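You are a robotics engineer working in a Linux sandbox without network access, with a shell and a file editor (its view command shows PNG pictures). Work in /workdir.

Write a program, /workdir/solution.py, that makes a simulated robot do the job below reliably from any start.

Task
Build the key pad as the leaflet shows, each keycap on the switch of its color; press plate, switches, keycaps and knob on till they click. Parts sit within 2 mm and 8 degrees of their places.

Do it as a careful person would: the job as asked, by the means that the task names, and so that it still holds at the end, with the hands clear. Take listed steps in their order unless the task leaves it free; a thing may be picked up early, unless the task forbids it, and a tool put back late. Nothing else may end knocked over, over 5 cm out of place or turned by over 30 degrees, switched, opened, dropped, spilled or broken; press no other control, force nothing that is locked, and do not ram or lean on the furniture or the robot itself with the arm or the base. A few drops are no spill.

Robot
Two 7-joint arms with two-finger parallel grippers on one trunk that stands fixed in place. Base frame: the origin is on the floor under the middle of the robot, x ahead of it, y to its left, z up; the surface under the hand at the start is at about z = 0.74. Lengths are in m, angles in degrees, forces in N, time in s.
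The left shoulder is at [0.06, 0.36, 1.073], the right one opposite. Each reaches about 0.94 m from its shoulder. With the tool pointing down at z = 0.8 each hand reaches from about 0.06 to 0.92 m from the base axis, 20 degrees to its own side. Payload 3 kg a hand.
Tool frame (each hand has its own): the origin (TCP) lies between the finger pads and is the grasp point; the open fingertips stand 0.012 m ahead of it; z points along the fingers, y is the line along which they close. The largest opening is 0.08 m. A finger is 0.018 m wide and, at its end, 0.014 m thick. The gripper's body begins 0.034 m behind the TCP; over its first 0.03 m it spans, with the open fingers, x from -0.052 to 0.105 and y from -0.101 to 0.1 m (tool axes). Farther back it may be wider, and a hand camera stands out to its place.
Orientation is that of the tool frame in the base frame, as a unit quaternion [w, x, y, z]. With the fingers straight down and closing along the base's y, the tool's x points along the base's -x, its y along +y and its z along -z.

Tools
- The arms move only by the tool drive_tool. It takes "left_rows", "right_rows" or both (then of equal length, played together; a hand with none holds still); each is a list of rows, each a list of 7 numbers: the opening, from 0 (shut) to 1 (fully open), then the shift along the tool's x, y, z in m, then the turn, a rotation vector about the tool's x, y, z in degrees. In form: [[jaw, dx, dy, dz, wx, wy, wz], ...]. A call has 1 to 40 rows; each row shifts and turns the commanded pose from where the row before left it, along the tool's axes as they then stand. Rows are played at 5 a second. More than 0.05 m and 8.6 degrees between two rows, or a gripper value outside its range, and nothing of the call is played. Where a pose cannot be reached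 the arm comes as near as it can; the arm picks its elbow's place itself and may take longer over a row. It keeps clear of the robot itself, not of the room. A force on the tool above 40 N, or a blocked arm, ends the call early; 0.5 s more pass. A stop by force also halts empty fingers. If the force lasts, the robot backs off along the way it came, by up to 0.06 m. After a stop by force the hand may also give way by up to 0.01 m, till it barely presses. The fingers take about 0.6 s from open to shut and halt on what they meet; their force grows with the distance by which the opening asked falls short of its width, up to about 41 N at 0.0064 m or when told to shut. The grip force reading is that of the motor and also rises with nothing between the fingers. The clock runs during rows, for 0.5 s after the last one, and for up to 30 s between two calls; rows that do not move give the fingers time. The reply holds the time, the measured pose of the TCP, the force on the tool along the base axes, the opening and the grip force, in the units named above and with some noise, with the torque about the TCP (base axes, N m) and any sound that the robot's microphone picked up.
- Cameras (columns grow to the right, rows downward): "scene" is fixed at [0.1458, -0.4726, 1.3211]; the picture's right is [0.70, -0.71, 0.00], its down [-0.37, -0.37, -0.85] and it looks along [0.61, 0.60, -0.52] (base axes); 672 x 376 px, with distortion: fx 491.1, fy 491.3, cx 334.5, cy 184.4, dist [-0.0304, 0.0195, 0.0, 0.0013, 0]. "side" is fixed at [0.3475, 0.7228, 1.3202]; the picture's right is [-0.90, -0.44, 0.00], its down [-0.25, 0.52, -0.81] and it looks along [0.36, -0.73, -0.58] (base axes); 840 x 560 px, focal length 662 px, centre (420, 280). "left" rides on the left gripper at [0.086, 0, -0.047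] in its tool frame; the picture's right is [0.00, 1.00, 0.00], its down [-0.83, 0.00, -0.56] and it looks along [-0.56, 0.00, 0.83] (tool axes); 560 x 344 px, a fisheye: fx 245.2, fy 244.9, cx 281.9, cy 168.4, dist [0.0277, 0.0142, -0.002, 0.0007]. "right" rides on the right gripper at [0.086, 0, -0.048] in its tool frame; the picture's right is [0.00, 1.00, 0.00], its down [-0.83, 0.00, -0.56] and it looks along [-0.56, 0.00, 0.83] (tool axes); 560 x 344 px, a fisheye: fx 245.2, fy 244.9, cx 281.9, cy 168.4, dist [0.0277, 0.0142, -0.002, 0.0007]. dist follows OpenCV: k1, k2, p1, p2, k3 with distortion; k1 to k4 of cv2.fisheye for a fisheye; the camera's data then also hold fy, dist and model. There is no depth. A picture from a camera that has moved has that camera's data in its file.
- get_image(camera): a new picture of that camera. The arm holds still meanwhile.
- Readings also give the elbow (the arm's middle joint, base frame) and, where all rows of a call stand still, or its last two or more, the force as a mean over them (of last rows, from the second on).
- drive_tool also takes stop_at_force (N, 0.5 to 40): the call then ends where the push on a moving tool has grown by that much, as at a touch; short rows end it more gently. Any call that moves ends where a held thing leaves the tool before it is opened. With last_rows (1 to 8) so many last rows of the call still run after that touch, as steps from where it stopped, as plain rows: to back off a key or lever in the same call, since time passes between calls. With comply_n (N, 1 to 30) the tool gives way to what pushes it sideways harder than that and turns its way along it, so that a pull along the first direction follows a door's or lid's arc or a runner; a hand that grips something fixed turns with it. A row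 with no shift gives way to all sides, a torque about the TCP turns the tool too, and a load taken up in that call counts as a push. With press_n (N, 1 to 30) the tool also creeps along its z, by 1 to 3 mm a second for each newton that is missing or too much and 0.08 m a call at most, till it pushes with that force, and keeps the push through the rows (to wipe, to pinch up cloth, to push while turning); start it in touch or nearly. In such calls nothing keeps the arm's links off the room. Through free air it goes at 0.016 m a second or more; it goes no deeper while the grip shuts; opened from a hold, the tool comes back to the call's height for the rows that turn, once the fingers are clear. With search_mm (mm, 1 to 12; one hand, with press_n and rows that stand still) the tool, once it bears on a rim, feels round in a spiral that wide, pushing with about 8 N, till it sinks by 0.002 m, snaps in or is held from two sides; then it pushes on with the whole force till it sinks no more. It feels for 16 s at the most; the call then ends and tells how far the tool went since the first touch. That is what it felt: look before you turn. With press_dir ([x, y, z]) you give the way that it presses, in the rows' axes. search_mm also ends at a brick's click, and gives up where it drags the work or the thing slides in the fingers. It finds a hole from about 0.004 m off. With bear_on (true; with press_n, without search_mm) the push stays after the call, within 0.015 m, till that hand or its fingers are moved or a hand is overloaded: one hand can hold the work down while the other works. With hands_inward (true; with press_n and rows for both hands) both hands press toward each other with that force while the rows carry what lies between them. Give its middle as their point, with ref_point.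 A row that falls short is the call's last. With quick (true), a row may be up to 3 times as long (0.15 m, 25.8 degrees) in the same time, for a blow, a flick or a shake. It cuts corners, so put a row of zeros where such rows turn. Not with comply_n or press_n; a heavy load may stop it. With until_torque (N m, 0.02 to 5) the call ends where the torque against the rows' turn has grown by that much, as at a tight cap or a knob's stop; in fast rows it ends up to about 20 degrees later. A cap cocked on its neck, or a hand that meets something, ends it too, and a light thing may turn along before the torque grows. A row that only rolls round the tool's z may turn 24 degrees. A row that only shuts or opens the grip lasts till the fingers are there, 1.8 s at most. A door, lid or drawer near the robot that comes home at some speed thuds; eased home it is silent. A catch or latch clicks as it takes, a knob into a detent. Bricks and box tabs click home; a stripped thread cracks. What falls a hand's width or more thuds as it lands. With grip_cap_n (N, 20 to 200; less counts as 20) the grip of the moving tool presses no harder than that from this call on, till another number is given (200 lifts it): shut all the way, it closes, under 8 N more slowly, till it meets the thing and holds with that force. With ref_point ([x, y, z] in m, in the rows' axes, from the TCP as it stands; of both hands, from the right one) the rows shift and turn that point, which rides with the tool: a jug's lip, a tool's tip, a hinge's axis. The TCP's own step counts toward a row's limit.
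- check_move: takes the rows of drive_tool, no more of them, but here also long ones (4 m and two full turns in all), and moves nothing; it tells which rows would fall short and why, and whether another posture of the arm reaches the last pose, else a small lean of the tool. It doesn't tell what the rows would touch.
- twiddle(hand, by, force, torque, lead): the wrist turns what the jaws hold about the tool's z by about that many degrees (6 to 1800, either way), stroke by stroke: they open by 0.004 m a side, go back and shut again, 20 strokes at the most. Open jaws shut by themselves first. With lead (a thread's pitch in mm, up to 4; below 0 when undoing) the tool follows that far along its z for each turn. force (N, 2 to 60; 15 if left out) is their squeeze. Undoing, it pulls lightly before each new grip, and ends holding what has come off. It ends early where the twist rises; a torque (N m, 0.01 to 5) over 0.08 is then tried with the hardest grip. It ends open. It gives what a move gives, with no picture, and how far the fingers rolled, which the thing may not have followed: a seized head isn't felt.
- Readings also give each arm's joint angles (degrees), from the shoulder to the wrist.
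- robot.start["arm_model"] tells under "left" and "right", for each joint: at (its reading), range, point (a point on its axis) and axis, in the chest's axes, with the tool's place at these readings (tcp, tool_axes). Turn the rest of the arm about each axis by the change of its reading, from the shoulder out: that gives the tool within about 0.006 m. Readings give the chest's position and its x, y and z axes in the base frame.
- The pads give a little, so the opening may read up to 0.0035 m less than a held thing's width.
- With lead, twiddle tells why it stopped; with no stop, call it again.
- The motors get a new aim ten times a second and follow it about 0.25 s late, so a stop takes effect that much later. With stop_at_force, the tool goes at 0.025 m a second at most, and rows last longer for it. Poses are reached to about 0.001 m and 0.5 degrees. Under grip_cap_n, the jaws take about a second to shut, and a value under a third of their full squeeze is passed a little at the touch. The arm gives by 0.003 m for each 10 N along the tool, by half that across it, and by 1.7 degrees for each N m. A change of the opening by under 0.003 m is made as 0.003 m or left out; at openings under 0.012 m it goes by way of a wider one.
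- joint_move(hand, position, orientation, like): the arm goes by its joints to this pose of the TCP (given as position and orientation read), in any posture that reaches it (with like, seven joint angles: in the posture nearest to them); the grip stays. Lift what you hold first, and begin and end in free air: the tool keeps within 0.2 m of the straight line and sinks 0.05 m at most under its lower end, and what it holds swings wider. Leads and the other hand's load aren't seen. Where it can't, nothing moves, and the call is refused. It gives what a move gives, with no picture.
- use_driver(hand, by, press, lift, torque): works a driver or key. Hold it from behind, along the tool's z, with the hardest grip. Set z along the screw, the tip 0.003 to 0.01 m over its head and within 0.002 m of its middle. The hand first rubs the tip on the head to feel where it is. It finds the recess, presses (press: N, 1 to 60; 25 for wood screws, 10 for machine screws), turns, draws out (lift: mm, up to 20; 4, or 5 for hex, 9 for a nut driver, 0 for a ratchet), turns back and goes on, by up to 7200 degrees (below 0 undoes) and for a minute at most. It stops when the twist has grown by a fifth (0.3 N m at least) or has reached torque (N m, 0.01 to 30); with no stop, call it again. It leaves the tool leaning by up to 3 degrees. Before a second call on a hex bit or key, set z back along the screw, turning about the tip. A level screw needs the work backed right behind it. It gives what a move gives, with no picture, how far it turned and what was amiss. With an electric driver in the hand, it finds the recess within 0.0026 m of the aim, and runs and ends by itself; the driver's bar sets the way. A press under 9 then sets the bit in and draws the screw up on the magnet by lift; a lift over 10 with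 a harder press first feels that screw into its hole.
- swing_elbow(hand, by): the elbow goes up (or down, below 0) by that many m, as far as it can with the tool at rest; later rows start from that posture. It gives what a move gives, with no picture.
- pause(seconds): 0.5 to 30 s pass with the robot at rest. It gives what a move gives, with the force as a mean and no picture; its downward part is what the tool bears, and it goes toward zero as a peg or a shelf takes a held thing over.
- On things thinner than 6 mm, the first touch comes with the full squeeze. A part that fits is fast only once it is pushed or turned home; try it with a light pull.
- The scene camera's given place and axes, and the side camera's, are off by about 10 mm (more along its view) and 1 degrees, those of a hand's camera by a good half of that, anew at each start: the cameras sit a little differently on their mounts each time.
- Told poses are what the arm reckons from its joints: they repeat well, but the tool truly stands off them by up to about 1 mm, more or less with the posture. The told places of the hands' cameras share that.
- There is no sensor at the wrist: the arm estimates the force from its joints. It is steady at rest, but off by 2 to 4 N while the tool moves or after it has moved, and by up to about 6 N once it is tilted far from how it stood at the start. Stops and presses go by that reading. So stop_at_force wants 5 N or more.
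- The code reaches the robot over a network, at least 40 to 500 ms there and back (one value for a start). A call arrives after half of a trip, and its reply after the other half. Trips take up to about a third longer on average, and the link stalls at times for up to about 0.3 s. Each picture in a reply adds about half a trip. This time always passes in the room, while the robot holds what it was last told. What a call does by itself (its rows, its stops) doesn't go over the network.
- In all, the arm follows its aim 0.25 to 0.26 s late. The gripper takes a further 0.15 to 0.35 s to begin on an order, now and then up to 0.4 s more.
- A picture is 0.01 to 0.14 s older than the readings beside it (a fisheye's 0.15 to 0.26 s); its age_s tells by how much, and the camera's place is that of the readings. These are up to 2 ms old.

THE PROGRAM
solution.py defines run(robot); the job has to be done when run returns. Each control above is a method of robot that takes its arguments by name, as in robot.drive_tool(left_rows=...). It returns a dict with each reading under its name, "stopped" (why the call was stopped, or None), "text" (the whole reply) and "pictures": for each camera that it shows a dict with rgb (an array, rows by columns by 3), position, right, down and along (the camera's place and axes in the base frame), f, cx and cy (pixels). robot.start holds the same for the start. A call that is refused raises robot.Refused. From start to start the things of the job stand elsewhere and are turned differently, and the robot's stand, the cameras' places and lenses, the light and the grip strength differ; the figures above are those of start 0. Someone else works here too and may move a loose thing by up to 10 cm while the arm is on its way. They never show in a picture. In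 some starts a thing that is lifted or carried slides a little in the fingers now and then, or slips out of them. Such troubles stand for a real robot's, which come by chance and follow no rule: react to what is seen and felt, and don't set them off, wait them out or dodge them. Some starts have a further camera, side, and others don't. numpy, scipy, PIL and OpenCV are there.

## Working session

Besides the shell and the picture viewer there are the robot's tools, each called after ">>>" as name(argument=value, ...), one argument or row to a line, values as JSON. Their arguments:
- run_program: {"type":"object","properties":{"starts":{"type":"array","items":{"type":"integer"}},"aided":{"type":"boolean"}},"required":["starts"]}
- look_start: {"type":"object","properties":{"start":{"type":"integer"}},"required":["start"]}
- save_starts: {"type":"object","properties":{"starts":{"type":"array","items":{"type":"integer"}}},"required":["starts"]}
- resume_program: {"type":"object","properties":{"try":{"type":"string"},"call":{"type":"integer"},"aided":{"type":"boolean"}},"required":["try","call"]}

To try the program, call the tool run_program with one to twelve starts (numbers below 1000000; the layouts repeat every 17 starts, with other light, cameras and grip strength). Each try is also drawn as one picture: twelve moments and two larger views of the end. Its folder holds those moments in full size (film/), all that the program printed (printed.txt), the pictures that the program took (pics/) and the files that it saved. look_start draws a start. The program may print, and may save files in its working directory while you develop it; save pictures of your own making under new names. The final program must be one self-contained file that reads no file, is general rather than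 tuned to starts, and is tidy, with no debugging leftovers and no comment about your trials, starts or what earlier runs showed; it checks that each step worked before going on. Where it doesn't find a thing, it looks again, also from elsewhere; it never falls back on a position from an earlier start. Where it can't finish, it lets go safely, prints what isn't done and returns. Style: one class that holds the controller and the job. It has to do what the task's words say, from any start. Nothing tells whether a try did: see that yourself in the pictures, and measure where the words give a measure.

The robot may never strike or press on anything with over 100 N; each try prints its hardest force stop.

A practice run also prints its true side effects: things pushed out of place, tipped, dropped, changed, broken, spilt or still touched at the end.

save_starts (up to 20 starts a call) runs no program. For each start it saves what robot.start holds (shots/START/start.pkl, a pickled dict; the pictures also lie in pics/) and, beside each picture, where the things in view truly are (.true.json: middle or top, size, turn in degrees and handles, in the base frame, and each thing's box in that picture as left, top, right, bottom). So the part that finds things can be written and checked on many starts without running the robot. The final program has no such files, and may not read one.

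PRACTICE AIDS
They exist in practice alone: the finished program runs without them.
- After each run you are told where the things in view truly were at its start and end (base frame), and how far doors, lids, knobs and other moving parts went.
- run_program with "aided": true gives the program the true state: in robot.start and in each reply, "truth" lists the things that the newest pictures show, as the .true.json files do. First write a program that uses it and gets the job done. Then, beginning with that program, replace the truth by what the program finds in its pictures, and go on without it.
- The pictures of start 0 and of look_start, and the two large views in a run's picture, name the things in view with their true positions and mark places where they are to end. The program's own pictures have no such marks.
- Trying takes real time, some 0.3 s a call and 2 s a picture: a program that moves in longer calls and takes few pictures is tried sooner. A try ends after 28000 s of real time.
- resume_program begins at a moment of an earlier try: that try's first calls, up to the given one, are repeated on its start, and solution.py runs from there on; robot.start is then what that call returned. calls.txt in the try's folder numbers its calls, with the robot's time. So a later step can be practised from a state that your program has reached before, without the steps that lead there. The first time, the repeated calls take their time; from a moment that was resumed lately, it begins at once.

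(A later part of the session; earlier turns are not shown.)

```bash
cd /workdir; cat src/d_space.py src/e_move.py
```

```text
# ---------------------------------------------------------------------------- room to move

# In mm: the gripper's body, its camera, the flange and the last link; the forearm with its bulge; the upper arm.
HAND_BULK = [((-52, -101, -110), (33, 101, -34)), ((33, -20, -100), (106, 20, -34)),
             slab(50, 90, -150, -105), slab(50, 50, -270, -150)]
FOREARM_BULK = [((-390, -60, -62), (50, 60, 62)), ((-220, -130, -55), (50, 0, 55))]
UPPER_ARM_BULK = ((0, -110, -68), (380, 110, 68))


def finger_boxes(tool, narrow, wide):
    """The room that the fingers take between two openings."""
    a, b = narrow / 2 / MM, wide / 2 / MM
    return [box(tool, (-w, s * (a + inner), z0), (w, s * (b + outer), z1)) for s in (-1, 1)
            for w, inner, outer, z0, z1 in ((9, 0, 14, -8, TIP / MM), (11, 4, 30, -40, -6))]


def clearance(boxes, obstacles, far=30 * MM):
    """The least gap between some boxes and a stack of others, below 0 where they overlap."""
    (pa, Ra, ha), (pb, Rb, hb) = stack(boxes), obstacles
    outside = np.abs(np.einsum("nmi,mij->nmj", pa[:, None] - pb, Rb)) - hb
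    i, j = np.nonzero(norm(np.maximum(outside, 0)) - norm(ha)[:, None] < far)
    if not len(i):
        return far
    a, b = Ra[i].transpose(0, 2, 1), Rb[j].transpose(0, 2, 1)
    axes = np.concatenate([a, b, np.cross(a[:, :, None], b[:, None]).reshape(-1, 9, 3)], 1)
    size = norm(axes)
    apart = (np.abs(axes @ (pa[i] - pb[j])[..., None]) - np.abs(axes @ Ra[i]) @ ha[i][..., None]
             - np.abs(axes @ Rb[j]) @ hb[j][..., None])[..., 0]
    return min(far, np.where(size > 0.02, apart / np.maximum(size, 0.02), -1).max(1).min())


def pointing(yaw, lean=(0, 0, 0)):
    """The tool's axes: down, turned by yaw (at 0 its camera is toward the robot), then leant."""
    return turn(lean) @ rot("z", yaw) @ TOOL_DOWN


def yaw_and_lean(R):
    axis = np.cross(-UP, R[:, 2])
    lean = unit(axis) * np.arctan2(norm(axis), -R[2, 2])
    return yaw_of(turn(-lean) @ R @ TOOL_DOWN), lean


def describe_arm(name, start):
    """An arm's measures, and the place of its camera in the tool's frame."""
    model = start["arm_model"][name]
    points = np.array(model["point"])
    chest = np.array(start["chest position"])
    back = (points[4] - model["tcp"]) @ np.array(model["tool_axes"][2])
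    twist = np.sort(np.array(model["range"][6]) * -np.sign(np.dot(model["axis"][6], model["tool_axes"][2])))
    return Record(name=name, shoulder=chest + points[1], upper=norm(points[3] - points[1]),
                  fore=norm(points[4] - points[3]), length=-back, twist=twist,
                  offset=np.sqrt(norm(points[4] - model["tcp"]) ** 2 - back ** 2),
                  side=np.sign(points[1][1]), mount=np.zeros(6), level=None, jaw=1.0, held=None, view=None)


def posture(arm, tool):
    """How the arm stands, elbow up, at a pose of the tool: stretch, twist of the last joint, links."""
    z = tool.R[:, 2]
    flange = tool.p - arm.length * z
    forearm = unit(flange - arm.shoulder)
    for _ in range(3):
        pivot = unit(np.cross(forearm, z))
        wrist = flange - arm.offset * np.cross(z, pivot)
        stretch = norm(wrist - arm.shoulder)
        line = (wrist - arm.shoulder) / stretch
        along = (stretch ** 2 + arm.upper ** 2 - arm.fore ** 2) / (2 * stretch)
        elbow = arm.shoulder + line * along + unit(UP - line * line[2]) * np.sqrt(max(arm.upper ** 2 - along ** 2, 0))
        forearm = unit(unit(wrist - elbow) - 0.2 * UP)
    middle = arm.twist.mean()
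    twist = middle + wrap(-np.degrees(np.arctan2(*(pivot @ tool.R)[:2])) - middle)
    upper = unit(elbow - arm.shoulder)
    outward = unit(np.cross(UP, upper))
    links = [box(body("link", wrist, np.array([forearm, pivot * arm.side, np.cross(forearm, pivot)]).T), *corners)
             for corners in FOREARM_BULK]
    links.append(box(body("link", arm.shoulder, np.array([upper, outward, np.cross(upper, outward)]).T), *UPPER_ARM_BULK))
    return Record(stretch=stretch, twist=twist, links=links, wrist=wrist, elbow=elbow)


def between(arm, a, b, shift, angle):
    """Poses from one to another in bounded steps, turning the way that the last joint allows."""
    (yaw_a, lean_a), (yaw_b, lean_b) = yaw_and_lean(a.R), yaw_and_lean(b.R)
    twist = posture(arm, b).twist - posture(arm, a).twist
    swing = twist + wrap(yaw_b - yaw_a - twist)
    count = int(max(norm(b.p - a.p) / shift, np.hypot(swing, np.degrees(norm(lean_b - lean_a))) / angle)) + 1
    return [body("tool", a.p + s * (b.p - a.p), pointing(yaw_a + s * swing, lean_a + s * (lean_b - lean_a)))
            for s in np.arange(1, count + 1) / count]


def lowest(boxes):
    middles, R, half = stack(boxes)
    return (middles[:, 2] - (np.abs(R[:, 2]) * half).sum(1)).min()


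def rightings(held):
    """The leans of the tool about its closing line, those first at which what it holds is most upright."""
    return sorted(range(LEANS[0], LEANS[1] + 1, 2), key=lambda lean: tilt_of(TOOL_DOWN @ rot("y", lean) @ held.R))


def grips_of(part):
    """The ways to take a part, with their costs. With a square grip it can be put into its seat."""
    sizes, large, upright = FITS[part.kind], part.kind not in HEART, tilt_of(part.R) < 25
    swings = range(0, 360, 180 if large else 15 if part.kind == "knob" else 90)
    shifts = (0, 12, -12, 25, -25, 38, -38) if large else (0, 2, -2, 4, -4, 7, -7)
    skews = (0,) if not upright or part.kind == "knob" else (0, 6, -6, 12, -12, 18, -18) if large else (0, 18, -18, 35, -35)
    loose = sizes.depths[1:] if large else sizes.depths if upright else np.array([2.5, 1, -0.6]) * MM
    if upright and part.kind == "switch":
        loose = [3.3 * MM, *loose]
    grips = []
    for swing, skew, lean in product(swings, skews, (0, -8, 8, -15, 15, 22, 29, 36, *LEANS)):
        R = part.R @ rot("z", swing) @ TOOL_DOWN
        slant = 0 if upright else np.degrees(np.arcsin(abs(R[2, 1])))
        if slant > (8 if part.kind == "knob" else 46):
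            continue
        R = (R if upright else pointing(heading(R[:, 1]) - 90)) @ rot("x" if large else "z", skew) @ rot("y", lean)
        up = part.R[:, 2] @ R
        pitch = np.degrees(np.arctan2(up[0], -up[2]))
        cost = (abs(skew) + slant) / 4 + (abs(lean) / 12 if upright else max(pitch - LEANS[1], LEANS[0] - pitch, 0) / 2)
        width = sizes.width * (1 if part.kind == "knob" else np.abs(R[:, 1] @ part.R)[:2].sum())
        ahead, aside, tips = R[:, 2], (part.R if large else R)[:, 0], part.p + part.R[:, 2] * sizes.waist
        if large:
            tips = tips + ahead * abs(ahead @ part.R[:, 1]) * sizes.width / 2
        elif upright:
            # Leaning fingers grip with their lowest corner, so that has to come toward the part's middle.
            ahead, aside, slope = -part.R[:, 2], np.cross(R[:, 1], -part.R[:, 2]), R[:, 2] - up[2] * part.R[:, 2]
            tips = tips + 9 * MM * (slope - norm(slope) * ahead)
        exact = sizes.depths if upright and lean == skew == 0 else []
        for (rank, depth), shift in product([*enumerate(exact), *enumerate(loose, len(exact))], shifts):
            grips.append(Record(p=tips + ahead * depth + aside * shift * MM - TIP * R[:, 2], R=R, span=width,
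                                width=min(sizes.width, width), middle=sizes.waist * UP,
                                deeper=large * (sizes.depths[0] - depth), square=rank < len(exact) and abs(shift) != 7,
                                cost=cost + rank * (1 + abs(lean) / 8) + abs(shift) / (15 if large else 2)))
    for swing, lean in product(range(0, 360, 90), (0, -15, 15) if part.kind == "board" else ()):
        R, middle = part.R @ rot("z", swing) @ TOOL_DOWN @ rot("y", lean), SHAFT + 4 * MM * UP
        grips.append(Record(p=part.p + part.R @ middle + R[:, 2] * ((2 - abs(lean) / 7) * MM - TIP), R=R, width=14 * MM,
                            span=14 * MM, middle=middle, deeper=0, square=False, cost=abs(lean) / 5))
    return grips


def gripped(part, tool, middle):
    """A part in the tool's frame, once the fingers have centred a point of it and turned its sides their way."""
    held = relative(part, tool)
    centred = (held.p + held.R @ middle) * [1, 0, 1]
    if part.kind != "knob":
        side = max((sign * axis for axis in held.R.T[:2] for sign in (1, -1)), key=lambda axis: axis[1])
        held.R = turn(unit(np.cross(side, [0, 1, 0])) * np.arccos(min(side[1], 1))) @ held.R
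    held.p = centred - held.R @ middle
    return held


def has_room(part, obstacles):
    """Whether there is room for the fingers round a small part, or at the long edges of a large one."""
    R = rot("z", yaw_of(part.R))
    if part.kind in HEART:
        spaces = [(np.r_[heart(part)[:2], lowest(boxes_of(part)) + 17 * MM], R, np.array([27, 27, 15]) * MM)]
    else:
        spaces = [(part.p + (side * (29 * part.R[:, 1] + 12 * R[:, 1]) + 15 * UP) * MM, R, np.array([16, 12, 15]) * MM)
                  for side in (-1, 1)]
    return clearance(spaces, obstacles) > 0


# ---------------------------------------------------------------------------- the robot and its job

class KeyPadBuilder:
    """Controls the robot and builds the key pad. A step that goes wrong raises RuntimeError."""

    def __init__(self, robot):
        self.robot = robot
        self.readings = dict(robot.start)
        self.arms = [describe_arm(name, robot.start) for name in ("left", "right")]
        self.arm = self.builder = self.arms[0]
        self.things = {"table": body("table", TABLE * UP)}
        self.pad = "base"
        self.colours = []
        self.todo = ["the whole pad"]
        self.bad_grips, self.misses = [], 0
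        self.clicks = 0
        self.chance = np.random.default_rng(0)

    # ------------------------------------------------------------------------ moving

    def tool(self):
        w, x, y, z = self.readings[self.arm.name + "_orientation"]
        return body("tool", self.readings[self.arm.name + "_position"], Rotation.from_quat([x, y, z, w]).as_matrix())

    def width(self):
        return self.readings[self.arm.name + "_gripper_width"]

    def force(self):
        name = self.arm.name
        return np.array(self.readings.get(name + "_mean force", self.readings[name + "_ft_force"]))

    def call(self, control, **arguments):
        """Uses one of the robot's controls and counts the clicks that were heard."""
        reply = getattr(self.robot, control)(**arguments)
        self.clicks += sum(line.startswith("heard") and ("snap" in line or "click" in line)
                           for line in reply["text"].splitlines())
        return reply

    def play(self, poses, rest, **options):
        """Drives the hand through the poses, then rests for some rows; tells whether a force stopped it."""
        rows, last = [], self.tool()
        for pose in poses + [poses[-1] if poses else last] * rest:
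            step = relative(pose, last)
            rows.append([self.arm.jaw, *step.p.tolist(), *np.degrees(turn_of(step.R)).tolist()])
            last = pose
        for first in range(0, len(rows), 40):
            self.readings = self.call("drive_tool", **{self.arm.name + "_rows": rows[first:first + 40]}, **options)
            stopped = self.readings["stopped"]
            if stopped and "left the tool" in stopped:
                self.note_loss()
            if stopped:
                return True
        return False

    def note_loss(self):
        """The held part has left the fingers: it is to be looked for under them."""
        if self.arm.held:
            part = placed(self.arm.held, self.tool())
            self.things[part.name] = body(part.kind, [*part.p[:2], TABLE + 3 * MM], rot("z", yaw_of(part.R)), part.colour)
            self.arm.held = None
            raise RuntimeError(f"the {part.name} has slipped out of the fingers")

    def go(self, goal, step=10 * MM, rest=2, **options):
        """A short straight move. It is made in whole millimetres, as the arm rounds its aim to them."""
        start = self.tool()
        R = goal.R if norm(turn_of(start.R.T @ goal.R)) > 0.007 else start.R
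        end = body("tool", start.p + np.round(goal.p - start.p, 3), R)
        return self.play(between(self.arm, start, end, step, 6), rest, **options)

    def shift(self, way, **options):
        tool = self.tool()
        return self.go(body("tool", tool.p + way, tool.R), **options)

    def settle(self, goal):
        """Comes as near to a pose as the arm can aim."""
        for _ in range(3):
            if self.go(goal, 5 * MM):
                raise RuntimeError("the hand has met something on its way")
            if np.abs(self.tool().p - goal.p).max() < 0.6 * MM:
                return

    def set_jaw(self, opening, rest=5):
        self.arm.jaw = float(np.clip(opening / OPENING, 0, 1))
        self.play([], rest)

    def obstacles(self, *but):
        return stack(boxes_of(*(part for name, thing in self.things.items() if name not in but
                                for part in with_load(thing))))

    def in_reach(self, arm, pose, obstacles, stretch=STRETCH):
        """Whether an arm can take a pose, with its links and the gripper's body clear of everything."""
        stand = posture(arm, pose)
        return (stand.stretch < stretch and arm.twist[0] + 8 < stand.twist < arm.twist[1] - 8
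                and clearance([box(pose, *corners) for corners in HAND_BULK] + stand.links, obstacles, 5 * MM) > 4 * MM)

    def held_boxes(self, pose):
        return boxes_of(placed(self.arm.held, pose)) if self.arm.held else []

    def front_boxes(self, pose, play):
        """The room that the fingers take if they open by some play, with what they hold."""
        return finger_boxes(pose, self.width(), self.width() + play) + self.held_boxes(pose)

    def is_free(self, pose, obstacles, stretch=STRETCH):
        """Whether the hand can pass a pose, with room to spare for its fingers and what they hold."""
        boxes = self.front_boxes(pose, max(self.arm.jaw * OPENING - self.width(), 0))
        return (lowest(boxes) > TABLE + 25 * MM and clearance(boxes, obstacles, 8 * MM) > 7 * MM
                and self.in_reach(self.arm, pose, obstacles, stretch))

    def raise_elbow(self):
        """The elbow strays as the hand turns: this brings it back up, clear of the leaflet."""
        if norm(self.readings[self.arm.name + "_elbow"] - posture(self.arm, self.tool()).elbow) > 40 * MM:
            self.readings = self.call("swing_elbow", hand=self.arm.name, by=0.3)

    def travel(self, goal, rest=4):
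        """Goes up as far as is needed, across, and down to a pose."""
        arm, start, obstacles = self.arm, self.tool(), self.obstacles()
        turning = abs(posture(arm, goal).twist - posture(arm, start).twist) > 45
        for level in np.arange(min(start.p[2], goal.p[2]), PARK[2] + 0.05, 8 * MM):
            a, b = (body("tool", [*pose.p[:2], max(pose.p[2], level)], pose.R) for pose in (start, goal))
            if all(self.is_free(pose, obstacles, STRETCH + 0.012) for pose in between(arm, a, b, 10 * MM, 6)[::-1]):
                break
        else:
            raise RuntimeError("there is no free way for the hand")
        stops = [start, raised(a, 0.03 * turning), raised(b, 0.03 * turning), goal]
        legs = [between(arm, first, last, 0.015 if arm.held else 0.035, 7.5) + [last]
                if norm(last.p - first.p) > 1e-4 or first is stops[1] else [] for first, last in zip(stops, stops[1:])]
        for poses, rows in ((legs[0] + legs[1], 1), (legs[2], rest - 1)) if turning else ((sum(legs, []), rest - 1),):
            if self.play(poses, rows):
                raise RuntimeError("the hand has met something on its way")
            if rows == 1:
                self.raise_elbow()
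        miss = relative(self.tool(), goal)
        if norm(miss.p) > 6 * MM or norm(turn_of(miss.R)) > 0.05:
            raise RuntimeError("the hand has not reached its aim")

    def park(self):
        self.travel(body("tool", PARK * [1, self.arm.side, 1], TOOL_DOWN), rest=2)

    def use(self, arm):
        """Lets one arm work; the other one makes room."""
        if arm is not self.arm:
            self.park()
            self.arm = arm
            self.things["table"].p[2] = arm.level or TABLE
```

```bash
cd /workdir; cat src/f_look.py src/h_job.py src/z_run.py
```

```text
    # ------------------------------------------------------------------------ looking

    def hand_view(self, picture):
        view, tool = make_view(picture), self.tool()
        set_mount(view, self.arm.mount)
        view.tool, view.blocks = tool, blinds(tool, self.width()) + self.held_boxes(tool)
        self.arm.view = view
        return view

    def look(self):
        return self.hand_view(self.call("get_image", camera=self.arm.name)["pictures"][self.arm.name])

    def would_see(self, pose, points):
        """The share of the points that the hand's camera would show from a pose."""
        view = Record(**vars(self.arm.view))
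        camera = placed(relative(body("camera", view.p, view.R), view.tool), pose)
        view.p, view.R = camera.p, camera.R
        blocks = blinds(pose, self.width()) + self.held_boxes(pose)
        return np.mean(in_picture(view, project(view, points), 12) & ~hidden(view.p, points, blocks))

    def view(self, point, at, yaw=None, lean=(0, 0, 0)):
        """Takes a picture with a point at a place (mm) in the tool's frame, or as near to that as can be."""
        yaw = yaw_and_lean(self.tool().R)[0] if yaw is None else yaw
        obstacles, inward = self.obstacles(), unit((self.arm.shoulder - point) * [1, 1, 0])
        points = ring(point, 12, 0, 6)[0]
        changes = product((0, 15, -15, 30, -30, 60, -60, 90, -90, 135, -135, 180), (0, 10, 20, 40, 70), (0, 15, 30, 50, 80, 120))
        for swing, up, back in sorted(changes, key=lambda change: abs(change[0]) + change[1] * 1.5 + change[2] * 1.2):
            R = pointing(yaw + swing) @ turn(np.radians(lean))
            pose = body("tool", point - R @ np.array(at) * MM + (up * UP + back * inward) * MM, R)
            if self.is_free(pose, obstacles) and self.would_see(pose, points) == 1:
                self.travel(pose)
                return self.look()
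        raise RuntimeError("there is no place to look from")

    def others(self, *but):
        """The things that can hide part of another."""
        return [part for name, thing in self.things.items() if name not in but and name != "table"
                for part in with_load(thing) if part.kind not in HEART or part.score or part is not thing]

    def survey(self):
        """Finds the leaflet, the trays and the large parts in the first pictures."""
        pictures = self.robot.start["pictures"]
        views = [make_view(pictures[name]) for name in ("scene", "side") if name in pictures]
        for self.arm in self.arms:
            views.append(self.hand_view(pictures[self.arm.name]))
        for kind, level in LEVELS.items():
            self.things[kind] = max((search(kind, view, ROOM[0] + level * UP, *ROOM[1:])[0]
                                     for view in (views if kind == "leaflet" else views[-2:])), key=lambda m: m.score)
        self.builder, self.helper = sorted(self.arms, key=lambda arm: norm(arm.shoulder - self.things["base"].p))
        for arm in self.arms:
            tray = max(search("tray", arm.view, *ROOM, count=2), key=lambda tray: tray.p[1] * arm.side)
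            self.things[arm.name + " tray"] = tray
        self.arm = self.helper
        self.use(self.builder)

    def match(self, name, view, span):
        """The pose of a large thing that lies within a span of where it was, or None."""
        old, table = self.things[name], self.things["table"].p[2]
        levels = [0] if old.kind not in FITS else [FITS[name].seat] if name == self.pad else np.array([4, 16, 28, 40]) * MM
        thing = max((search(old.kind, view, [*old.p[:2], table + level], (span, span), 2 * MM)[0] for level in levels),
                    key=lambda m: m.score)
        if old.kind == "base" and thing.R[:, 0] @ old.R[:, 0] < 0:
            thing.R = thing.R @ rot("z", 180)
        thing.load, likeness = old.load, thing.score
        lean = 6 if old.kind in ("board", "plate") else 1
        fit([thing], [view], (8, 8, 8, lean, lean, 4), self.others(name), (12, 8, 5, 3, 2))
        return thing if likeness > 0.5 and thing.score > 0.5 else None

    def track(self, name, views, slack=(3, 3, 2, 1, 1, 2)):
        """Refines the pose of a large thing; tells whether the views bear it out."""
        thing = copy(self.things[name])
        fit([thing], views, slack, self.others(name), (8, 5, 3, 2, 1.5))
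        if thing.score < 0.62 or thing.edges < 20:
            return False
        self.things[name] = thing
        return True

    def sight(self, name, at, yaw):
        """Gets a large thing into view. If it isn't where it was, it is looked for from higher up."""
        for height in (180, 300, 0):
            view = self.view(self.things[name].p, at, yaw)
            thing = self.match(name, view, 0.11)
            if thing and norm(thing.p - self.things[name].p) > 30 * MM:
                self.things[name] = thing
                view = self.view(thing.p, at, yaw)
                thing = self.match(name, view, 0.03)
            if thing:
                self.things[name] = thing
                return view
            if height:
                view = self.view(self.things[name].p, (20, at[1], height), yaw + height / 4)
                self.things[name] = self.match(name, view, height * MM) or self.things[name]
        raise RuntimeError(f"the {name} is not to be seen")

    def locate(self, name, yaw):
        """Measures the pose of a large thing from two sides."""
        views = [self.sight(name, (10, 35, 85), yaw)]
        views.append(self.view(self.things[name].p, (10, -35, 85), yaw))
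        if not self.track(name, views, (3, 3, 3, 3, 3, 2)):
            raise RuntimeError(f"the views of the {name} don't agree")
        return views

    def calibrate(self, name):
        """Finds how the hand's camera sits on its mount, from views all round the plate or a tray."""
        arm, height = self.arm, 75 if name == "plate" else 115
        arm.mount[:], yaw = 0, heading(self.things[name].p - arm.shoulder)
        views = [self.sight(name, (25, 0, height) if name == "plate" else (-10, 0, 160), yaw)]
        rough = self.things[name]
        for swing, aside, lean in ((20, 0, (0, 0, 0)), (75, 70, (0, 0, 0)), (75, -70, (0, 0, 0)), (110, 0, (18, 0, 0)),
                                   (180, -60, (0, 0, 0)), (180, 60, (0, 0, 0)), (140, 0, (-18, -15, 0))):
            views.append(self.view(rough.p, (25, aside, height), yaw - arm.side * swing, lean))
        for swing in (0, 90):
            thing, arm.mount[:] = body(rough.kind, rough.p, rough.R @ rot("z", swing)), 0
            for count in range(1, len(views) + 1):
                set_mount(views[count - 1], arm.mount)
                fit([thing], views[:count], (8, 8, 8, 3, 3, 4), self.others(name), (16, 12, 8, 5, 3, 2, 1.5), arm.mount)
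            if thing.score > 0.85:
                self.things[name] = thing
                return views
        raise RuntimeError(f"the views of the {name} don't agree")

    def read_leaflet(self):
        """Learns from the leaflet which colour goes where."""
        for height, aside in ((110, 0), (150, 30), (90, -30)):
            old = self.things["leaflet"]
            panel = old.p + old.R @ on_leaflet(np.zeros((1, 3)))[0]
            view = self.view(panel, (-20, aside, height), yaw_of(old.R) + 90)
            leaflet = search("leaflet", view, old.p, (0.11, 0.11), 2 * MM)[0]
            self.colours = colours_on(leaflet, view)
            if leaflet.score > 0.75 and self.colours:
                self.things["leaflet"] = leaflet
                self.track("leaflet", [view], (5, 5, 0.5, 0.1, 0.1, 3))
                return
        raise RuntimeError("the leaflet could not be read")

    def seeds(self, views, middle, span, large):
        """Places round a point where a small part may be, by colour (None for the knob)."""
        seeds, cell = {colour: [] for colour in [*HUES, None]}, 1.3 * MM
        for level in (10, 18, 26, 34, 44):
            centre = np.array([*middle[:2], self.things["table"].p[2] + level * MM])
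            if level > 18 and all(norm(thing.p - centre) > span + 0.08 for thing in large if thing.kind in FITS or
                                  thing.kind == "base"):
                break
            layouts = [(view, *lay_out(view, centre, span, cell, large)) for view in views]
            for colour in seeds:
                if colour or level > 10:
                    seeds[colour] += [(strength, centre + [*where * cell, 0 if colour else -8 * MM])
                                      for where, strength in spots(colour, layouts, cell, 4)]
        return {colour: [seed for _, seed in sorted(found, key=lambda spot: -spot[0])[:8]]
                for colour, found in seeds.items()}

    def scan(self, views, middle, span):
        """Notes the loose small parts that some views show round a point; gives their names."""
        for name, thing in self.things.items():
            if thing.kind == "tray" and norm(thing.p - middle) < span + 0.15:
                self.track(name, views, (4, 4, 0.5, 0.1, 0.1, 2))
        loose = [thing for thing in self.things.values() if thing.kind in HEART]
        fixed = self.others(*(thing.name for thing in loose))
        walls, found = stack(boxes_of(self.things["table"], *(part for part in fixed if part.kind != "board"))), {}
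        taken = [part.name for part in fixed]
        fixed = [part for part in fixed if part.name != self.todo[0].replace("keycap", "switch")]
        for colour, seeds in self.seeds(views, middle, span, fixed).items():
            for seed in [heart(old) for old in loose if old.colour == colour and norm(old.p - middle) < span] + seeds:
                known = [part for part in fixed + list(found.values()) if part.kind in HEART]
                if any(norm(seed - heart(part)) < 12 * MM for part in known if colour in (None, part.colour)):
                    continue
                part = identify(colour, seed, views, fixed + [part for part in found.values() if part.colour != colour])
                if (part and part.score > 0.5 and part.cover > 0.5 and part.name not in taken
                        and clearance(boxes_of(raised(part, 5 * MM)), walls) > -3 * MM
                        and part.score + part.cover > (found[part.name].worth if part.name in found else 1.15)):
                    part.worth, found[part.name] = part.score + part.cover, part
        for part in found.values():
            flat = body(part.kind, part.p, rot("z", yaw_of(part.R)), part.colour)
            fit([flat], views, (1, 1, 1, 0, 0, 3), fixed + [other for other in found.values() if other is not part], (3, 2, 1.5))
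            if tilt_of(part.R) < 20 and flat.score > part.score - 0.12:
                part = flat
            self.things[part.name] = part
        return list(found)

    def inspect(self, name, yaw):
        """Looks closely at where a part is thought to be; gives the views if it is there."""
        point = heart(self.things[name])
        views = [self.view(point, at, yaw) for at in ((50, 45, 50), (25, -40, 50))]
        if name not in self.scan(views, point, 55 * MM):
            return None
        return views if norm(heart(self.things[name]) - point) < 15 * MM else self.inspect(name, yaw)

    def hunt(self, name):
        """Looks for a small part: first round where it was, then all over the table."""
        start = self.things.get(name, self.things[self.helper.name + " tray"]).p * [1, 1, 0] + TABLE * UP
        places = [np.array([x, y, TABLE]) for x in (0.45, 0.64, 0.83) for y in np.arange(-0.5, 0.51, 0.2)]
        for place in [start] + sorted(places, key=lambda place: norm(place - start)):
            self.engage(min(self.arms, key=lambda arm: norm(arm.shoulder - place) - 0.08 * (arm is self.arm)))
            yaw = heading(place - self.arm.shoulder)
            try:
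                views = [self.view(place, at, yaw + swing)
                         for at, swing in (((10, 50, 130), 0), ((10, -50, 130), 0), ((10, 0, 130), -90 * self.arm.side))]
            except RuntimeError:
                continue
            for tray in (arm.name + " tray" for arm in self.arms):
                if norm(self.things[tray].p - place) < 0.12:
                    self.things[tray] = self.match(tray, views[-1], 0.11) or self.things[tray]
            if name in self.scan(views, place, 0.17):
                return
        raise RuntimeError(f"the {name} is not to be found")

    def engage(self, arm):
        """Lets an arm work; before its first task the helper gets to know its camera and the small parts."""
        self.use(arm)
        if arm.level is None:
            name = arm.name + " tray"
            views = self.calibrate(name)
            arm.level = self.things["table"].p[2] = self.things[name].p[2]
            self.scan(views, self.things[name].p, 0.2)

    # ------------------------------------------------------------------------ the job

    def prepare(self):
        """The builder gets to know its camera, the large parts with their tray, and the table's height."""
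        views, name = self.calibrate("plate"), self.arm.name + " tray"
        trays = [body("tray", self.things[name].p, self.things[name].R @ rot("z", swing)) for swing in (0, 90)]
        for tray in trays:
            fit([tray], views, (15, 15, 3, 0.3, 0.3, 4), self.others(name), (24, 16, 12, 8, 5, 3, 2))
        self.things[name] = max(trays, key=lambda tray: tray.score)
        self.things[name].load = [body("ribs", 0 * UP)]
        self.locate("base", heading(self.things["base"].p - self.arm.shoulder))
        self.arm.level = self.things["table"].p[2] = self.things["base"].p[2]

    def orient(self):
        """The base is the same both ways round: the way that suits the arm better is taken."""
        base, costs = self.things["base"], []
        for _ in range(2):
            base.R = base.R @ rot("z", 180)
            grips = [self.plan_grip(name, self.arms) for name in ("board", "plate")]
            costs.append((sum(grip.cost if grip else 100 for grip in grips) + 60 * (not self.can_work_on(base)), base.R))
        base.R = min(costs, key=lambda cost: cost[0])[1]

    def advance(self, name):
        """Makes the next step toward fitting a part: finding, taking, moving or righting it, putting it in."""
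        held = self.arm.held
        if held and held.name == name and held.chances:
            self.insert()
        elif held:
            self.set_down()
        elif self.pad == "base" and not self.can_work_on(self.things["base"], STRETCH + 0.006):
            self.move_base()
        elif name in self.things:
            self.take(name)
        else:
            self.hunt(name)

    def recover(self):
        """Draws the hand up if it is near something."""
        if not self.is_free(self.tool(), self.obstacles(), 1):
            self.shift(25 * MM * UP, step=6 * MM)

    def attempt(self, step, *details):
        """Makes a step; tells whether it went well."""
        try:
            step(*details)
            return True
        except (RuntimeError, self.robot.Refused) as trouble:
            print(f"Trouble: {trouble}.")
            if step != self.recover:
                self.attempt(self.recover)
            return False

    def build(self):
        """Follows the leaflet's steps for as long as they succeed."""
        self.attempt(self.survey)
        for step in (self.prepare, self.read_leaflet):
            if not any(self.attempt(step) for _ in range(3)):
                return
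        self.orient()
        self.todo = ["board", "plate"] + [f"{colour} {kind}" for kind in TAPERS for colour in self.colours] + ["knob"]
        for name in list(self.todo):
            for _ in range(PATIENCE):
                self.attempt(self.advance, name)
                if name not in self.todo:
                    break
            else:
                return

    def leave(self):
        """Sets down what is still held, clears the hand away and says how the job stands."""
        if self.arm.held:
            self.attempt(self.set_down)
        self.attempt(self.park)
        print("Not done: " + ", ".join(self.todo) + "." if self.todo else "The key pad is built.")


def run(robot):
    builder = KeyPadBuilder(robot)
    builder.build()
    builder.leave()
```

```bash
cd /workdir; cat src/g_grasp.py
```

```text
    # ------------------------------------------------------------------------ planning

    def seat_of(self, part):
        """The pose in which a part has to end."""
        pad = self.things[self.pad]
        height = FITS[part.kind].seat - (FITS["plate"].seat if self.pad == "plate" else 0)
        place = KEYS[self.colours.index(part.colour)] if part.colour else SHAFT * (part.kind == "knob")
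        return placed(body(part.kind, place + height * UP, colour=part.colour), pad)

    def roll_for(self, part):
        """How far a keycap has to be rolled for the inner finger to clear the cap across from it."""
        if part.kind != "keycap":
            return 0
        across = KEYS[self.colours.index(part.colour)] * [1, -1, 1]
        capped = any(other.kind == "keycap" and norm((other.p - across)[:2]) < MM for other in self.things[self.pad].load)
        return ROLL * np.sign(across[1]) * capped

    def seat_pose(self, held):
        """The builder's pose at which what it holds is in its seat, or None if it has none."""
        seat, obstacles, poses = self.seat_of(held), self.obstacles(held.name), []
        hand, seat.R = relative(body("tool", 0 * UP), held), seat.R @ rot("x", self.roll_for(held))
        for swing in {"board": [0], "plate": [0], "knob": range(0, 360, 10)}.get(held.kind, range(0, 360, 90)):
            pose = placed(hand, body("seat", seat.p, seat.R @ rot("z", swing)))
            if abs(pose.R[:, 1] @ seat.R[:, 1]) > 0.99 and self.in_reach(self.builder, pose, obstacles, STRETCH + 0.008):
                poses.append(pose)
        return min(poses, key=lambda pose: abs(posture(self.builder, pose).twist - self.builder.twist.mean()), default=None)

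    def can_work_on(self, pad, stretch=STRETCH):
        """Whether the builder can get at all the seats of the pad."""
        obstacles = self.obstacles(self.pad)
        return all(any(self.in_reach(self.builder, placed(body("tool", seat + 45 * MM * UP, R), pad), obstacles, stretch)
                       for R in (rot("x", ROLL * (seat[1] < 0)) @ pointing(swing) for swing in (0, 180)))
                   for seat in [*KEYS, SHAFT])

    def plan_grip(self, name, arms):
        """The best way for one of the arms to take a part, or None. If it is square, the builder can fit the part."""
        part, obstacles, around = self.things[name], self.obstacles(name), self.obstacles(name, "table")
        best, floor = None, self.things["table"].p[2] + 0.6 * MM * (part.kind in HEART)
        options = [(grip.cost + (20 * (not grip.square) if arm is self.builder else 27), grip, arm)
                   for grip, arm in product(grips_of(part), arms)]
        for least, grip, arm in sorted(options, key=lambda option: option[0]):
            if best and least >= best.cost:
                break
            pose, square = body("tool", grip.p, grip.R), grip.square and arm is self.builder
            if norm(pose.p - arm.length * pose.R[:, 2] - arm.shoulder) > STRETCH + arm.offset:
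                continue
            for play, toll in ((4 * MM, 0), (2.5 * MM, 1), (1.5 * MM, 3)):
                fingers = finger_boxes(pose, grip.width - 2 * MM, grip.span + 2 * play)
                room = clearance(fingers, around, 2.5 * MM)
                cost = least + toll + (2.5 - room / MM) * 2
                if room < 0.6 * MM or lowest(fingers) < floor or (best and cost >= best.cost):
                    continue
                stand = posture(arm, pose)
                cost += abs(stand.twist - arm.twist.mean()) / 100 + 30 * max(stand.stretch - 0.66, 0) + 12 * sum(
                    norm(bad.p - pose.p) < 4 * MM and abs(bad.R[:, 1] @ pose.R[:, 1]) > 0.97 for bad in self.bad_grips)
                if not self.in_reach(arm, pose, obstacles) or (square and not self.seat_pose(relative(part, pose))):
                    break
                if not best or cost < best.cost:
                    best = copy(grip)
                    best.arm, best.pose, best.square, best.cost, best.span = arm, pose, square, cost, grip.span + 2 * play
        return best

    def ground(self, place):
        """The point of the table, or of a tray's floor, at a place."""
        point = np.array([*place, self.things["table"].p[2]])
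        inside = any((np.abs((point - tray.p) @ tray.R) < np.array(TRAY_SHAPE) / 2 * MM).all()
                     for tray in self.things.values() if tray.kind == "tray")
        return point + 4 * MM * inside * UP

    def plan_drop(self):
        """The pose at which to set down what is held: upright, on a free place where the builder can take it."""
        held, obstacles, around = self.arm.held, self.obstacles(), self.obstacles("table")
        tool, pad, small = self.tool(), self.things[self.pad], held.kind in HEART
        yaw, width, options = yaw_and_lean(tool.R)[0], FITS[held.kind].width, []
        for place in map(self.ground, product(np.arange(0.42, 0.82, 0.012), np.arange(-0.55, 0.55, 0.012))):
            if all(norm((place - arm.shoulder)[:2]) < 0.765 for arm in (self.builder, self.arm)):
                room = next((room for room in (28, 18, 9) if clearance(
                    [box(body("place", place), *slab(*[width / MM / 2 + room] * 2, 2, 30))], around, MM) > 0), None)
                if room:
                    cost = norm(place - tool.p) + norm(place - pad.p) / 2 - 6 * room * MM
                    options += [(cost + 0.05 * rank, place, lean) for rank, lean in enumerate(rightings(held)[:16:3])]
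        for _, place, lean in sorted(options, key=lambda option: option[0])[:1500]:
            for swing in (0, 30, -30, 60, -60, 90, -90, 135, -135, 180):
                pose = body("tool", 0 * UP, pointing(yaw + swing) @ rot("y", lean))
                pose.p = place - placed(held, pose).p
                pose.p[2] += place[2] + 0.5 * MM - lowest(self.front_boxes(pose, 12 * MM))
                facing = yaw + swing if small else yaw_of(placed(held, pose).R)
                again = [body("tool", place + 16 * MM * UP, pointing(facing + angle)) for angle in range(0, 360, 90 if small else 180)]
                if (clearance(self.front_boxes(raised(pose, 6 * MM), 12 * MM), around) > 4 * MM
                        and self.in_reach(self.arm, pose, obstacles, STRETCH - 0.005)
                        and any(self.in_reach(self.builder, grip, obstacles, STRETCH - 0.01) and
                                clearance(finger_boxes(grip, width, width + 16 * MM), around) > 0 for grip in again)):
                    return pose
        raise RuntimeError("there is no free place to set it down")

    def plan_drag(self, name, suits):
        """Where to put the fingers and which way to go to slide a thing to a place that suits, or None."""
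        thing, around, obstacles = self.things[name], self.obstacles(name, "table"), self.obstacles(name)
        small, options = thing.kind in HEART, []
        middle, R, half = boxes_of(thing)[0]
        top = middle + (np.abs(R[2]) @ half - 2 * MM if small else half[2]) * UP
        least = min(clearance(boxes_of(raised(thing, 3 * MM)), around), 0) - 2 * MM
        for angle in range(0, 360, 15):
            way = (rot("z", yaw_of(R)) if small else R) @ rot("z", angle)[:, 0]
            way[2] = max(way[2], 0)
            for distance in np.arange(1, 40) * 4 * MM:
                moved = body(thing.kind, thing.p + way * distance, R)
                if clearance(boxes_of(raised(moved, 3 * MM)), around) < least or way[2] * distance > 12 * MM:
                    break
                if distance > 15 * MM and suits(moved):
                    options.append((distance * self.chance.uniform(1, 2), way, distance))
                    break
        outward = np.cross(unit((top - self.arm.shoulder) * [1, 1, 0]), UP)
        for lean, (_, way, distance) in product((0, 12, 22), sorted(options, key=lambda option: option[0])):
            spots = [(top, (x, y, 0)) for x in (0, 5, -5) for y in (7, -7, 11, -11)]
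            if name == "base":
                spots = [(thing.p + post + 23.5 * MM * UP, (0, 0, 0)) for post in sorted(POSTS @ R.T, key=lambda post: -post @ way)]
            for (spot, offset), swing in product(spots, (0, 180, 90, 270)):
                pose = body("tool", spot, pointing(heading(way) + swing, np.radians(lean) * outward))
                pose.p += pose.R @ offset * MM
                pose.p -= TIP * pose.R[:, 2]
                pose.p[2] += spot[2] - lowest(finger_boxes(pose, 0, 0))
                path = [body("tool", pose.p + way * step, pose.R) for step in np.linspace(0, distance, 6)]
                if all(self.in_reach(self.arm, step, obstacles) and clearance(
                        finger_boxes(step, 0, PINCH * (name == "base")), around) > 0.5 * MM for step in path):
                    return pose, way * distance * [1, 1, 0]
        return None

    # ------------------------------------------------------------------------ handling

    def lower(self, goal):
        """Feels its way down to a pose; gives how far above it the hand has stayed."""
        for _ in range(2):
            before = self.tool().p[2]
            if not self.go(goal, 2 * MM, stop_at_force=7) or before - self.tool().p[2] < 1 * MM:
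                break
        return self.tool().p[2] - goal.p[2]

    def pick(self, name, grip, views):
        """Takes a part and lifts it."""
        part = self.things[name]
        hand = relative(grip.pose, part)
        self.arm.jaw = grip.span / OPENING
        self.travel(raised(grip.pose, 32 * MM))
        last = self.look()
        check = copy(part)
        fit([check], [last], (2, 2, 0.3, 0, 0, 1), self.others(name))
        if check.score < 0.4 and part.kind in HEART:
            raise RuntimeError(f"the {name} is not where it was")
        fit([part], views + [last], (1, 1, 1, 0, 0, 2), self.others(name), (3, 2, 1.5))
        pose = placed(hand, part)
        self.bad_grips.append(pose)
        self.misses += 1
        self.settle(raised(pose, 12 * MM))
        standing = part.kind in HEART and tilt_of(part.R) < 5
        height = lowest(finger_boxes(pose, 0, 0)) - part.p[2]
        deeper = height + 3 * MM if standing else grip.deeper
        touch = self.lower(raised(pose, -deeper)) - deeper
        if touch > 1.5 * MM:
            raise RuntimeError(f"a finger has met something beside the {name}")
        if standing:
            error = (touch + height) * (abs(touch + height) < 2.2 * MM)
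            part.p[2] += error
            self.settle(raised(pose, error))
        self.set_jaw(grip.width - SQUEEZE, 6)
        if not self.arm.jaw * OPENING + MM < self.width() < grip.width + 1.5 * MM:
            self.set_jaw(grip.span)
            raise RuntimeError(f"the fingers have not taken hold of the {name}")
        self.bad_grips, self.misses = [], 0
        self.arm.held = gripped(self.things.pop(name), self.tool(), grip.middle)
        self.arm.held.chances = grip.square * (2 if part.kind in HEART else 4)
        self.shift(24 * MM * UP, step=6 * MM)
        self.set_jaw(0, 3)
        if self.width() < 0.6 * grip.width:
            self.note_loss()

    def drag(self, name, suits):
        """Slides a part by its top, or the base by a post, to a place that suits; tells whether there is one."""
        plan = self.plan_drag(name, suits)
        if not plan:
            return False
        pose, way = plan
        self.arm.jaw = PINCH / OPENING * (name == "base")
        self.travel(raised(pose, 30 * MM), rest=6)
        if name == "base":
            self.lower(pose)
            self.set_jaw(0)
            self.shift(way + MM * UP, step=4 * MM, stop_at_force=15)
            self.set_jaw(PINCH)
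        else:
            self.lower(raised(pose, -4 * MM))
            self.shift(way, step=3 * MM, press_n=5, press_dir=(-UP @ pose.R).tolist())
        self.shift(35 * MM * UP, step=7 * MM)
        self.things[name].p += way
        return True

    def move_base(self, away_from=None):
        """Slides the base to a place where the builder can work on it, well away from a part that lies against it."""
        self.use(self.builder)
        yaw, around = heading(self.things["base"].p - self.arm.shoulder), self.obstacles("base", "table")
        if away_from or self.sight("base", (10, 0, 120), yaw) and not self.can_work_on(self.things["base"]):
            if not self.drag("base", lambda base: self.can_work_on(base, STRETCH - 0.01) and (
                    clearance(boxes_of(base), stack(boxes_of(away_from)), 0.1) > 50 * MM if away_from
                    else clearance(boxes_of(base), around) > 10 * MM)):
                raise RuntimeError("there is no better place for the base")
            self.locate("base", yaw)

    def make_room(self, name):
        """Frees a part that the fingers can't get at: by taking a neighbour away, or by sliding it or the base."""
        part, around = self.things[name], self.obstacles(name, "table")
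        near = [other for other in self.things.values() if other.kind in HEART and other.name != name
                and norm(other.p - part.p) < 0.06 and self.plan_grip(other.name, self.arms)]
        if near and name == self.todo[0]:
            self.take(min(near, key=lambda other: norm(other.p - part.p)).name)
        elif not self.drag(name, lambda moved: has_room(moved, around)):
            if self.pad != "base":
                raise RuntimeError(f"there is no way to take hold of the {name}")
            self.move_base(part)

    def take(self, name):
        """Looks at a part and picks it up; if there is no room for the fingers, it makes room."""
        part, planned = self.things[name], self.plan_grip(name, self.arms)
        self.engage(planned.arm if planned else min(self.arms, key=lambda arm: norm(arm.shoulder - part.p)))
        yaw = yaw_and_lean(planned.pose.R)[0] if planned else heading(part.p - self.arm.shoulder)
        self.arm.jaw = 0.45 if part.kind in HEART else 1.0
        views = self.inspect(name, yaw) if part.kind in HEART else self.locate(name, yaw)
        if not views:
            return self.hunt(name)
        if name == self.todo[0] and part.kind != "switch" and self.arm is self.builder and self.is_seated(name, views):
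            return self.finish(name)
        grip, best = self.plan_grip(name, [self.arm]), self.plan_grip(name, self.arms)
        if self.misses > 2 or not planned and not best:
            self.misses = 0
            self.make_room(name)
        elif grip and (grip.square or grip.cost < best.cost + 8):
            self.pick(name, grip, views)

    def release(self, play=5 * MM):
        """Opens the fingers a little and draws them up; the part stays."""
        part, self.arm.held = placed(self.arm.held, self.tool()), None
        self.set_jaw(self.width() + play, 4)
        self.shift(28 * MM * UP, step=7 * MM)
        return part

    def set_down(self):
        pose = self.plan_drop()
        self.travel(raised(pose, 10 * MM))
        self.lower(pose)
        part = self.release(11 * MM)
        self.things[part.name] = part

    def push(self, seated):
        """Presses straight down toward a pose until there is a click, then eases off; tells whether it came."""
        self.play([], 2)
        start, idle, clicks, total = self.tool().p, self.force(), self.clicks, np.zeros(3)
        while self.clicks == clicks and total[2] > -0.045 and self.tool().p[2] > seated.p[2] - 4 * MM:
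            step = np.r_[np.round((self.force() - idle)[:2] / 4), -2 if norm(self.force()) < 33 else -1] * MM
            total += step
            if self.shift(step):
                return self.clicks > clicks
        self.shift(self.tool().p - start - total, step=4 * MM)
        return self.clicks > clicks

    def press(self, part):
        """Presses a part home with the shut fingertips on its top; tells whether it has clicked."""
        seat, top = self.seat_of(part), BULK[part.kind][0][1][2] * MM
        swings = (pointing(yaw_of(seat.R) + swing) for swing in (0, 180))
        pose = min((body("tool", seat.p + (top + TIP) * UP, R) for R in swings), key=lambda pose: norm(
            turn_of(pose.R.T @ self.tool().R)))
        self.arm.jaw = 0
        self.travel(raised(pose, 20 * MM), rest=6)
        self.settle(raised(pose, (4 + 10 * (part.kind == "knob")) * MM))
        self.lower(raised(pose, 1 * MM))
        clicked = self.push(pose)
        self.shift(28 * MM * UP, step=7 * MM)
        return clicked

    def feel_in(self, pose, sizes, unsure):
        """Lowers the held part into its seat, and rubs it lightly round where it catches or may have caught on a rim."""
        clicks, depth = self.clicks, pose.p[2] + sizes.caught - 3 * MM
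        self.settle(raised(pose, sizes.clear))
        for count, radius in enumerate((1, 1, 2, 2, 1, 0)):
            stopped = self.shift((depth - self.tool().p[2]) * UP, step=2 * MM, stop_at_force=7)
            tool = self.tool()
            ease = 0 if stopped else round(tool.p[2] - depth, 3)
            sunk = self.clicks > clicks or tool.p[2] - pose.p[2] < sizes.caught and count >= unsure
            if sunk or not radius:
                break
            circle = [(0, 0), *np.round(ring(0 * UP, radius * 1.1, 0, 8 * radius)[0][:, :2], 3), (radius * MM, 0), (0, 0)]
            self.play([body("tool", tool.p + [x, y, ease - MM], tool.R) for x, y in circle], 1)
        if ease:
            self.shift(ease * UP)
        if not sunk:
            raise RuntimeError(f"the {self.arm.held.name} doesn't go in")

    def check_hold(self, view):
        """Measures how the part lies in the fingers, as it may have slid."""
        held, view = self.arm.held, Record(**{**vars(view), "blocks": blinds(view.tool, self.width())})
        tries = [placed(body(held.kind, held.p + [x * MM, 0, 0], held.R, held.colour), view.tool)
                 for x in (0, -3, 3, -6, 6, -9, 9, -12, 12)]
        for part in tries:
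            fit([part], [view], (1.5, 1.5, 1.5, 4, 4, 2), (), (8, 5, 3, 2, 1.5))
        part = max(tries, key=lambda part: part.score)
        seen = relative(part, view.tool)
        if held.kind not in HEART:
            if part.score < 0.7:
                raise RuntimeError(f"it is not plain to see how the {held.name} is held")
            held.p, held.R = seen.p, seen.R
        return seen, part.score

    def aim(self):
        pose = self.seat_pose(self.arm.held)
        if not pose:
            raise RuntimeError(f"the seat of the {self.arm.held.name} is out of reach")
        return pose

    def line_up(self):
        """Brings the held part over its seat and looks at both; gives the hand's pose with the part seated."""
        for again in range(3):
            pose, views = self.aim(), []
            if self.pad == "base" or again:
                side = np.sign((pose.p - self.tool().p) @ pose.R[:, 1]) * (-1) ** again
                views = [self.sight(self.pad, (10, 100 * side, 65), yaw_and_lean(pose.R)[0])]
            self.travel(raised(self.aim(), 35 * MM))
            views.append(self.look())
            self.check_hold(views[-1])
            if self.track(self.pad, views):
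                return self.aim()
        raise RuntimeError("the pad is not where it was")

    def is_seated(self, name, views):
        """Whether the views show that a part lies in its seat, pressed home or not."""
        part, small = self.things[name], self.things[name].kind in HEART
        if norm(part.p - self.seat_of(part).p) > 15 * MM or small and not self.track(self.pad, views):
            return False
        off = relative(part, self.seat_of(part))
        if not small:
            return off.p[2] < FITS[name].caught and tilt_of(part.R) < 1.1 + 0.7 * (name == "plate") and abs(yaw_of(off.R)) < 8
        return (norm(off.p[:2]) < 2 * MM and off.p[2] < FITS[part.kind].caught + 0.8 * MM and tilt_of(off.R) < 12
                and (name == "knob" or abs(wrap(yaw_of(off.R), 90)) < 8))

    def note_fitted(self, name):
        """From now on a part belongs to the pad."""
        seat, pad = self.seat_of(self.things.pop(name)), self.things[self.pad]
        if name == "plate":
            seat.load = [relative(part, seat) for part in with_load(self.things.pop("base"))]
            self.things[name], self.pad = seat, name
        else:
            pad.load = pad.load + [relative(seat, pad)]
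        self.todo.remove(name)

    def finish(self, name):
        """Presses home a part that lies in its seat. The board only lies on the posts."""
        part, pad = self.things[name], self.things[self.pad]
        if part.kind not in HEART:
            pad.p, pad.R = np.r_[part.p[:2], pad.p[2]], rot("z", yaw_of(part.R))
        if name != "board" and not self.press(part):
            raise RuntimeError(f"the {name} doesn't click in")
        self.note_fitted(name)

    def insert(self):
        """Puts the held part into its seat. If it doesn't click in from the fingers, it is left lying there."""
        held, clicks = self.arm.held, self.clicks
        held.chances -= 1
        pose, rolled = self.line_up(), bool(self.roll_for(held))
        self.feel_in(pose, FITS[held.kind], rolled)
        if held.kind in HEART and not rolled and self.clicks == clicks and not self.push(pose) and held.kind == "switch":
            raise RuntimeError(f"the {held.name} doesn't click in")
        self.things[held.name] = self.release(3.4 * MM if held.colour else 6 * MM)
        if self.clicks > clicks:
            self.note_fitted(held.name)
        elif rolled:
            self.things[held.name].R = self.seat_of(held).R
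```

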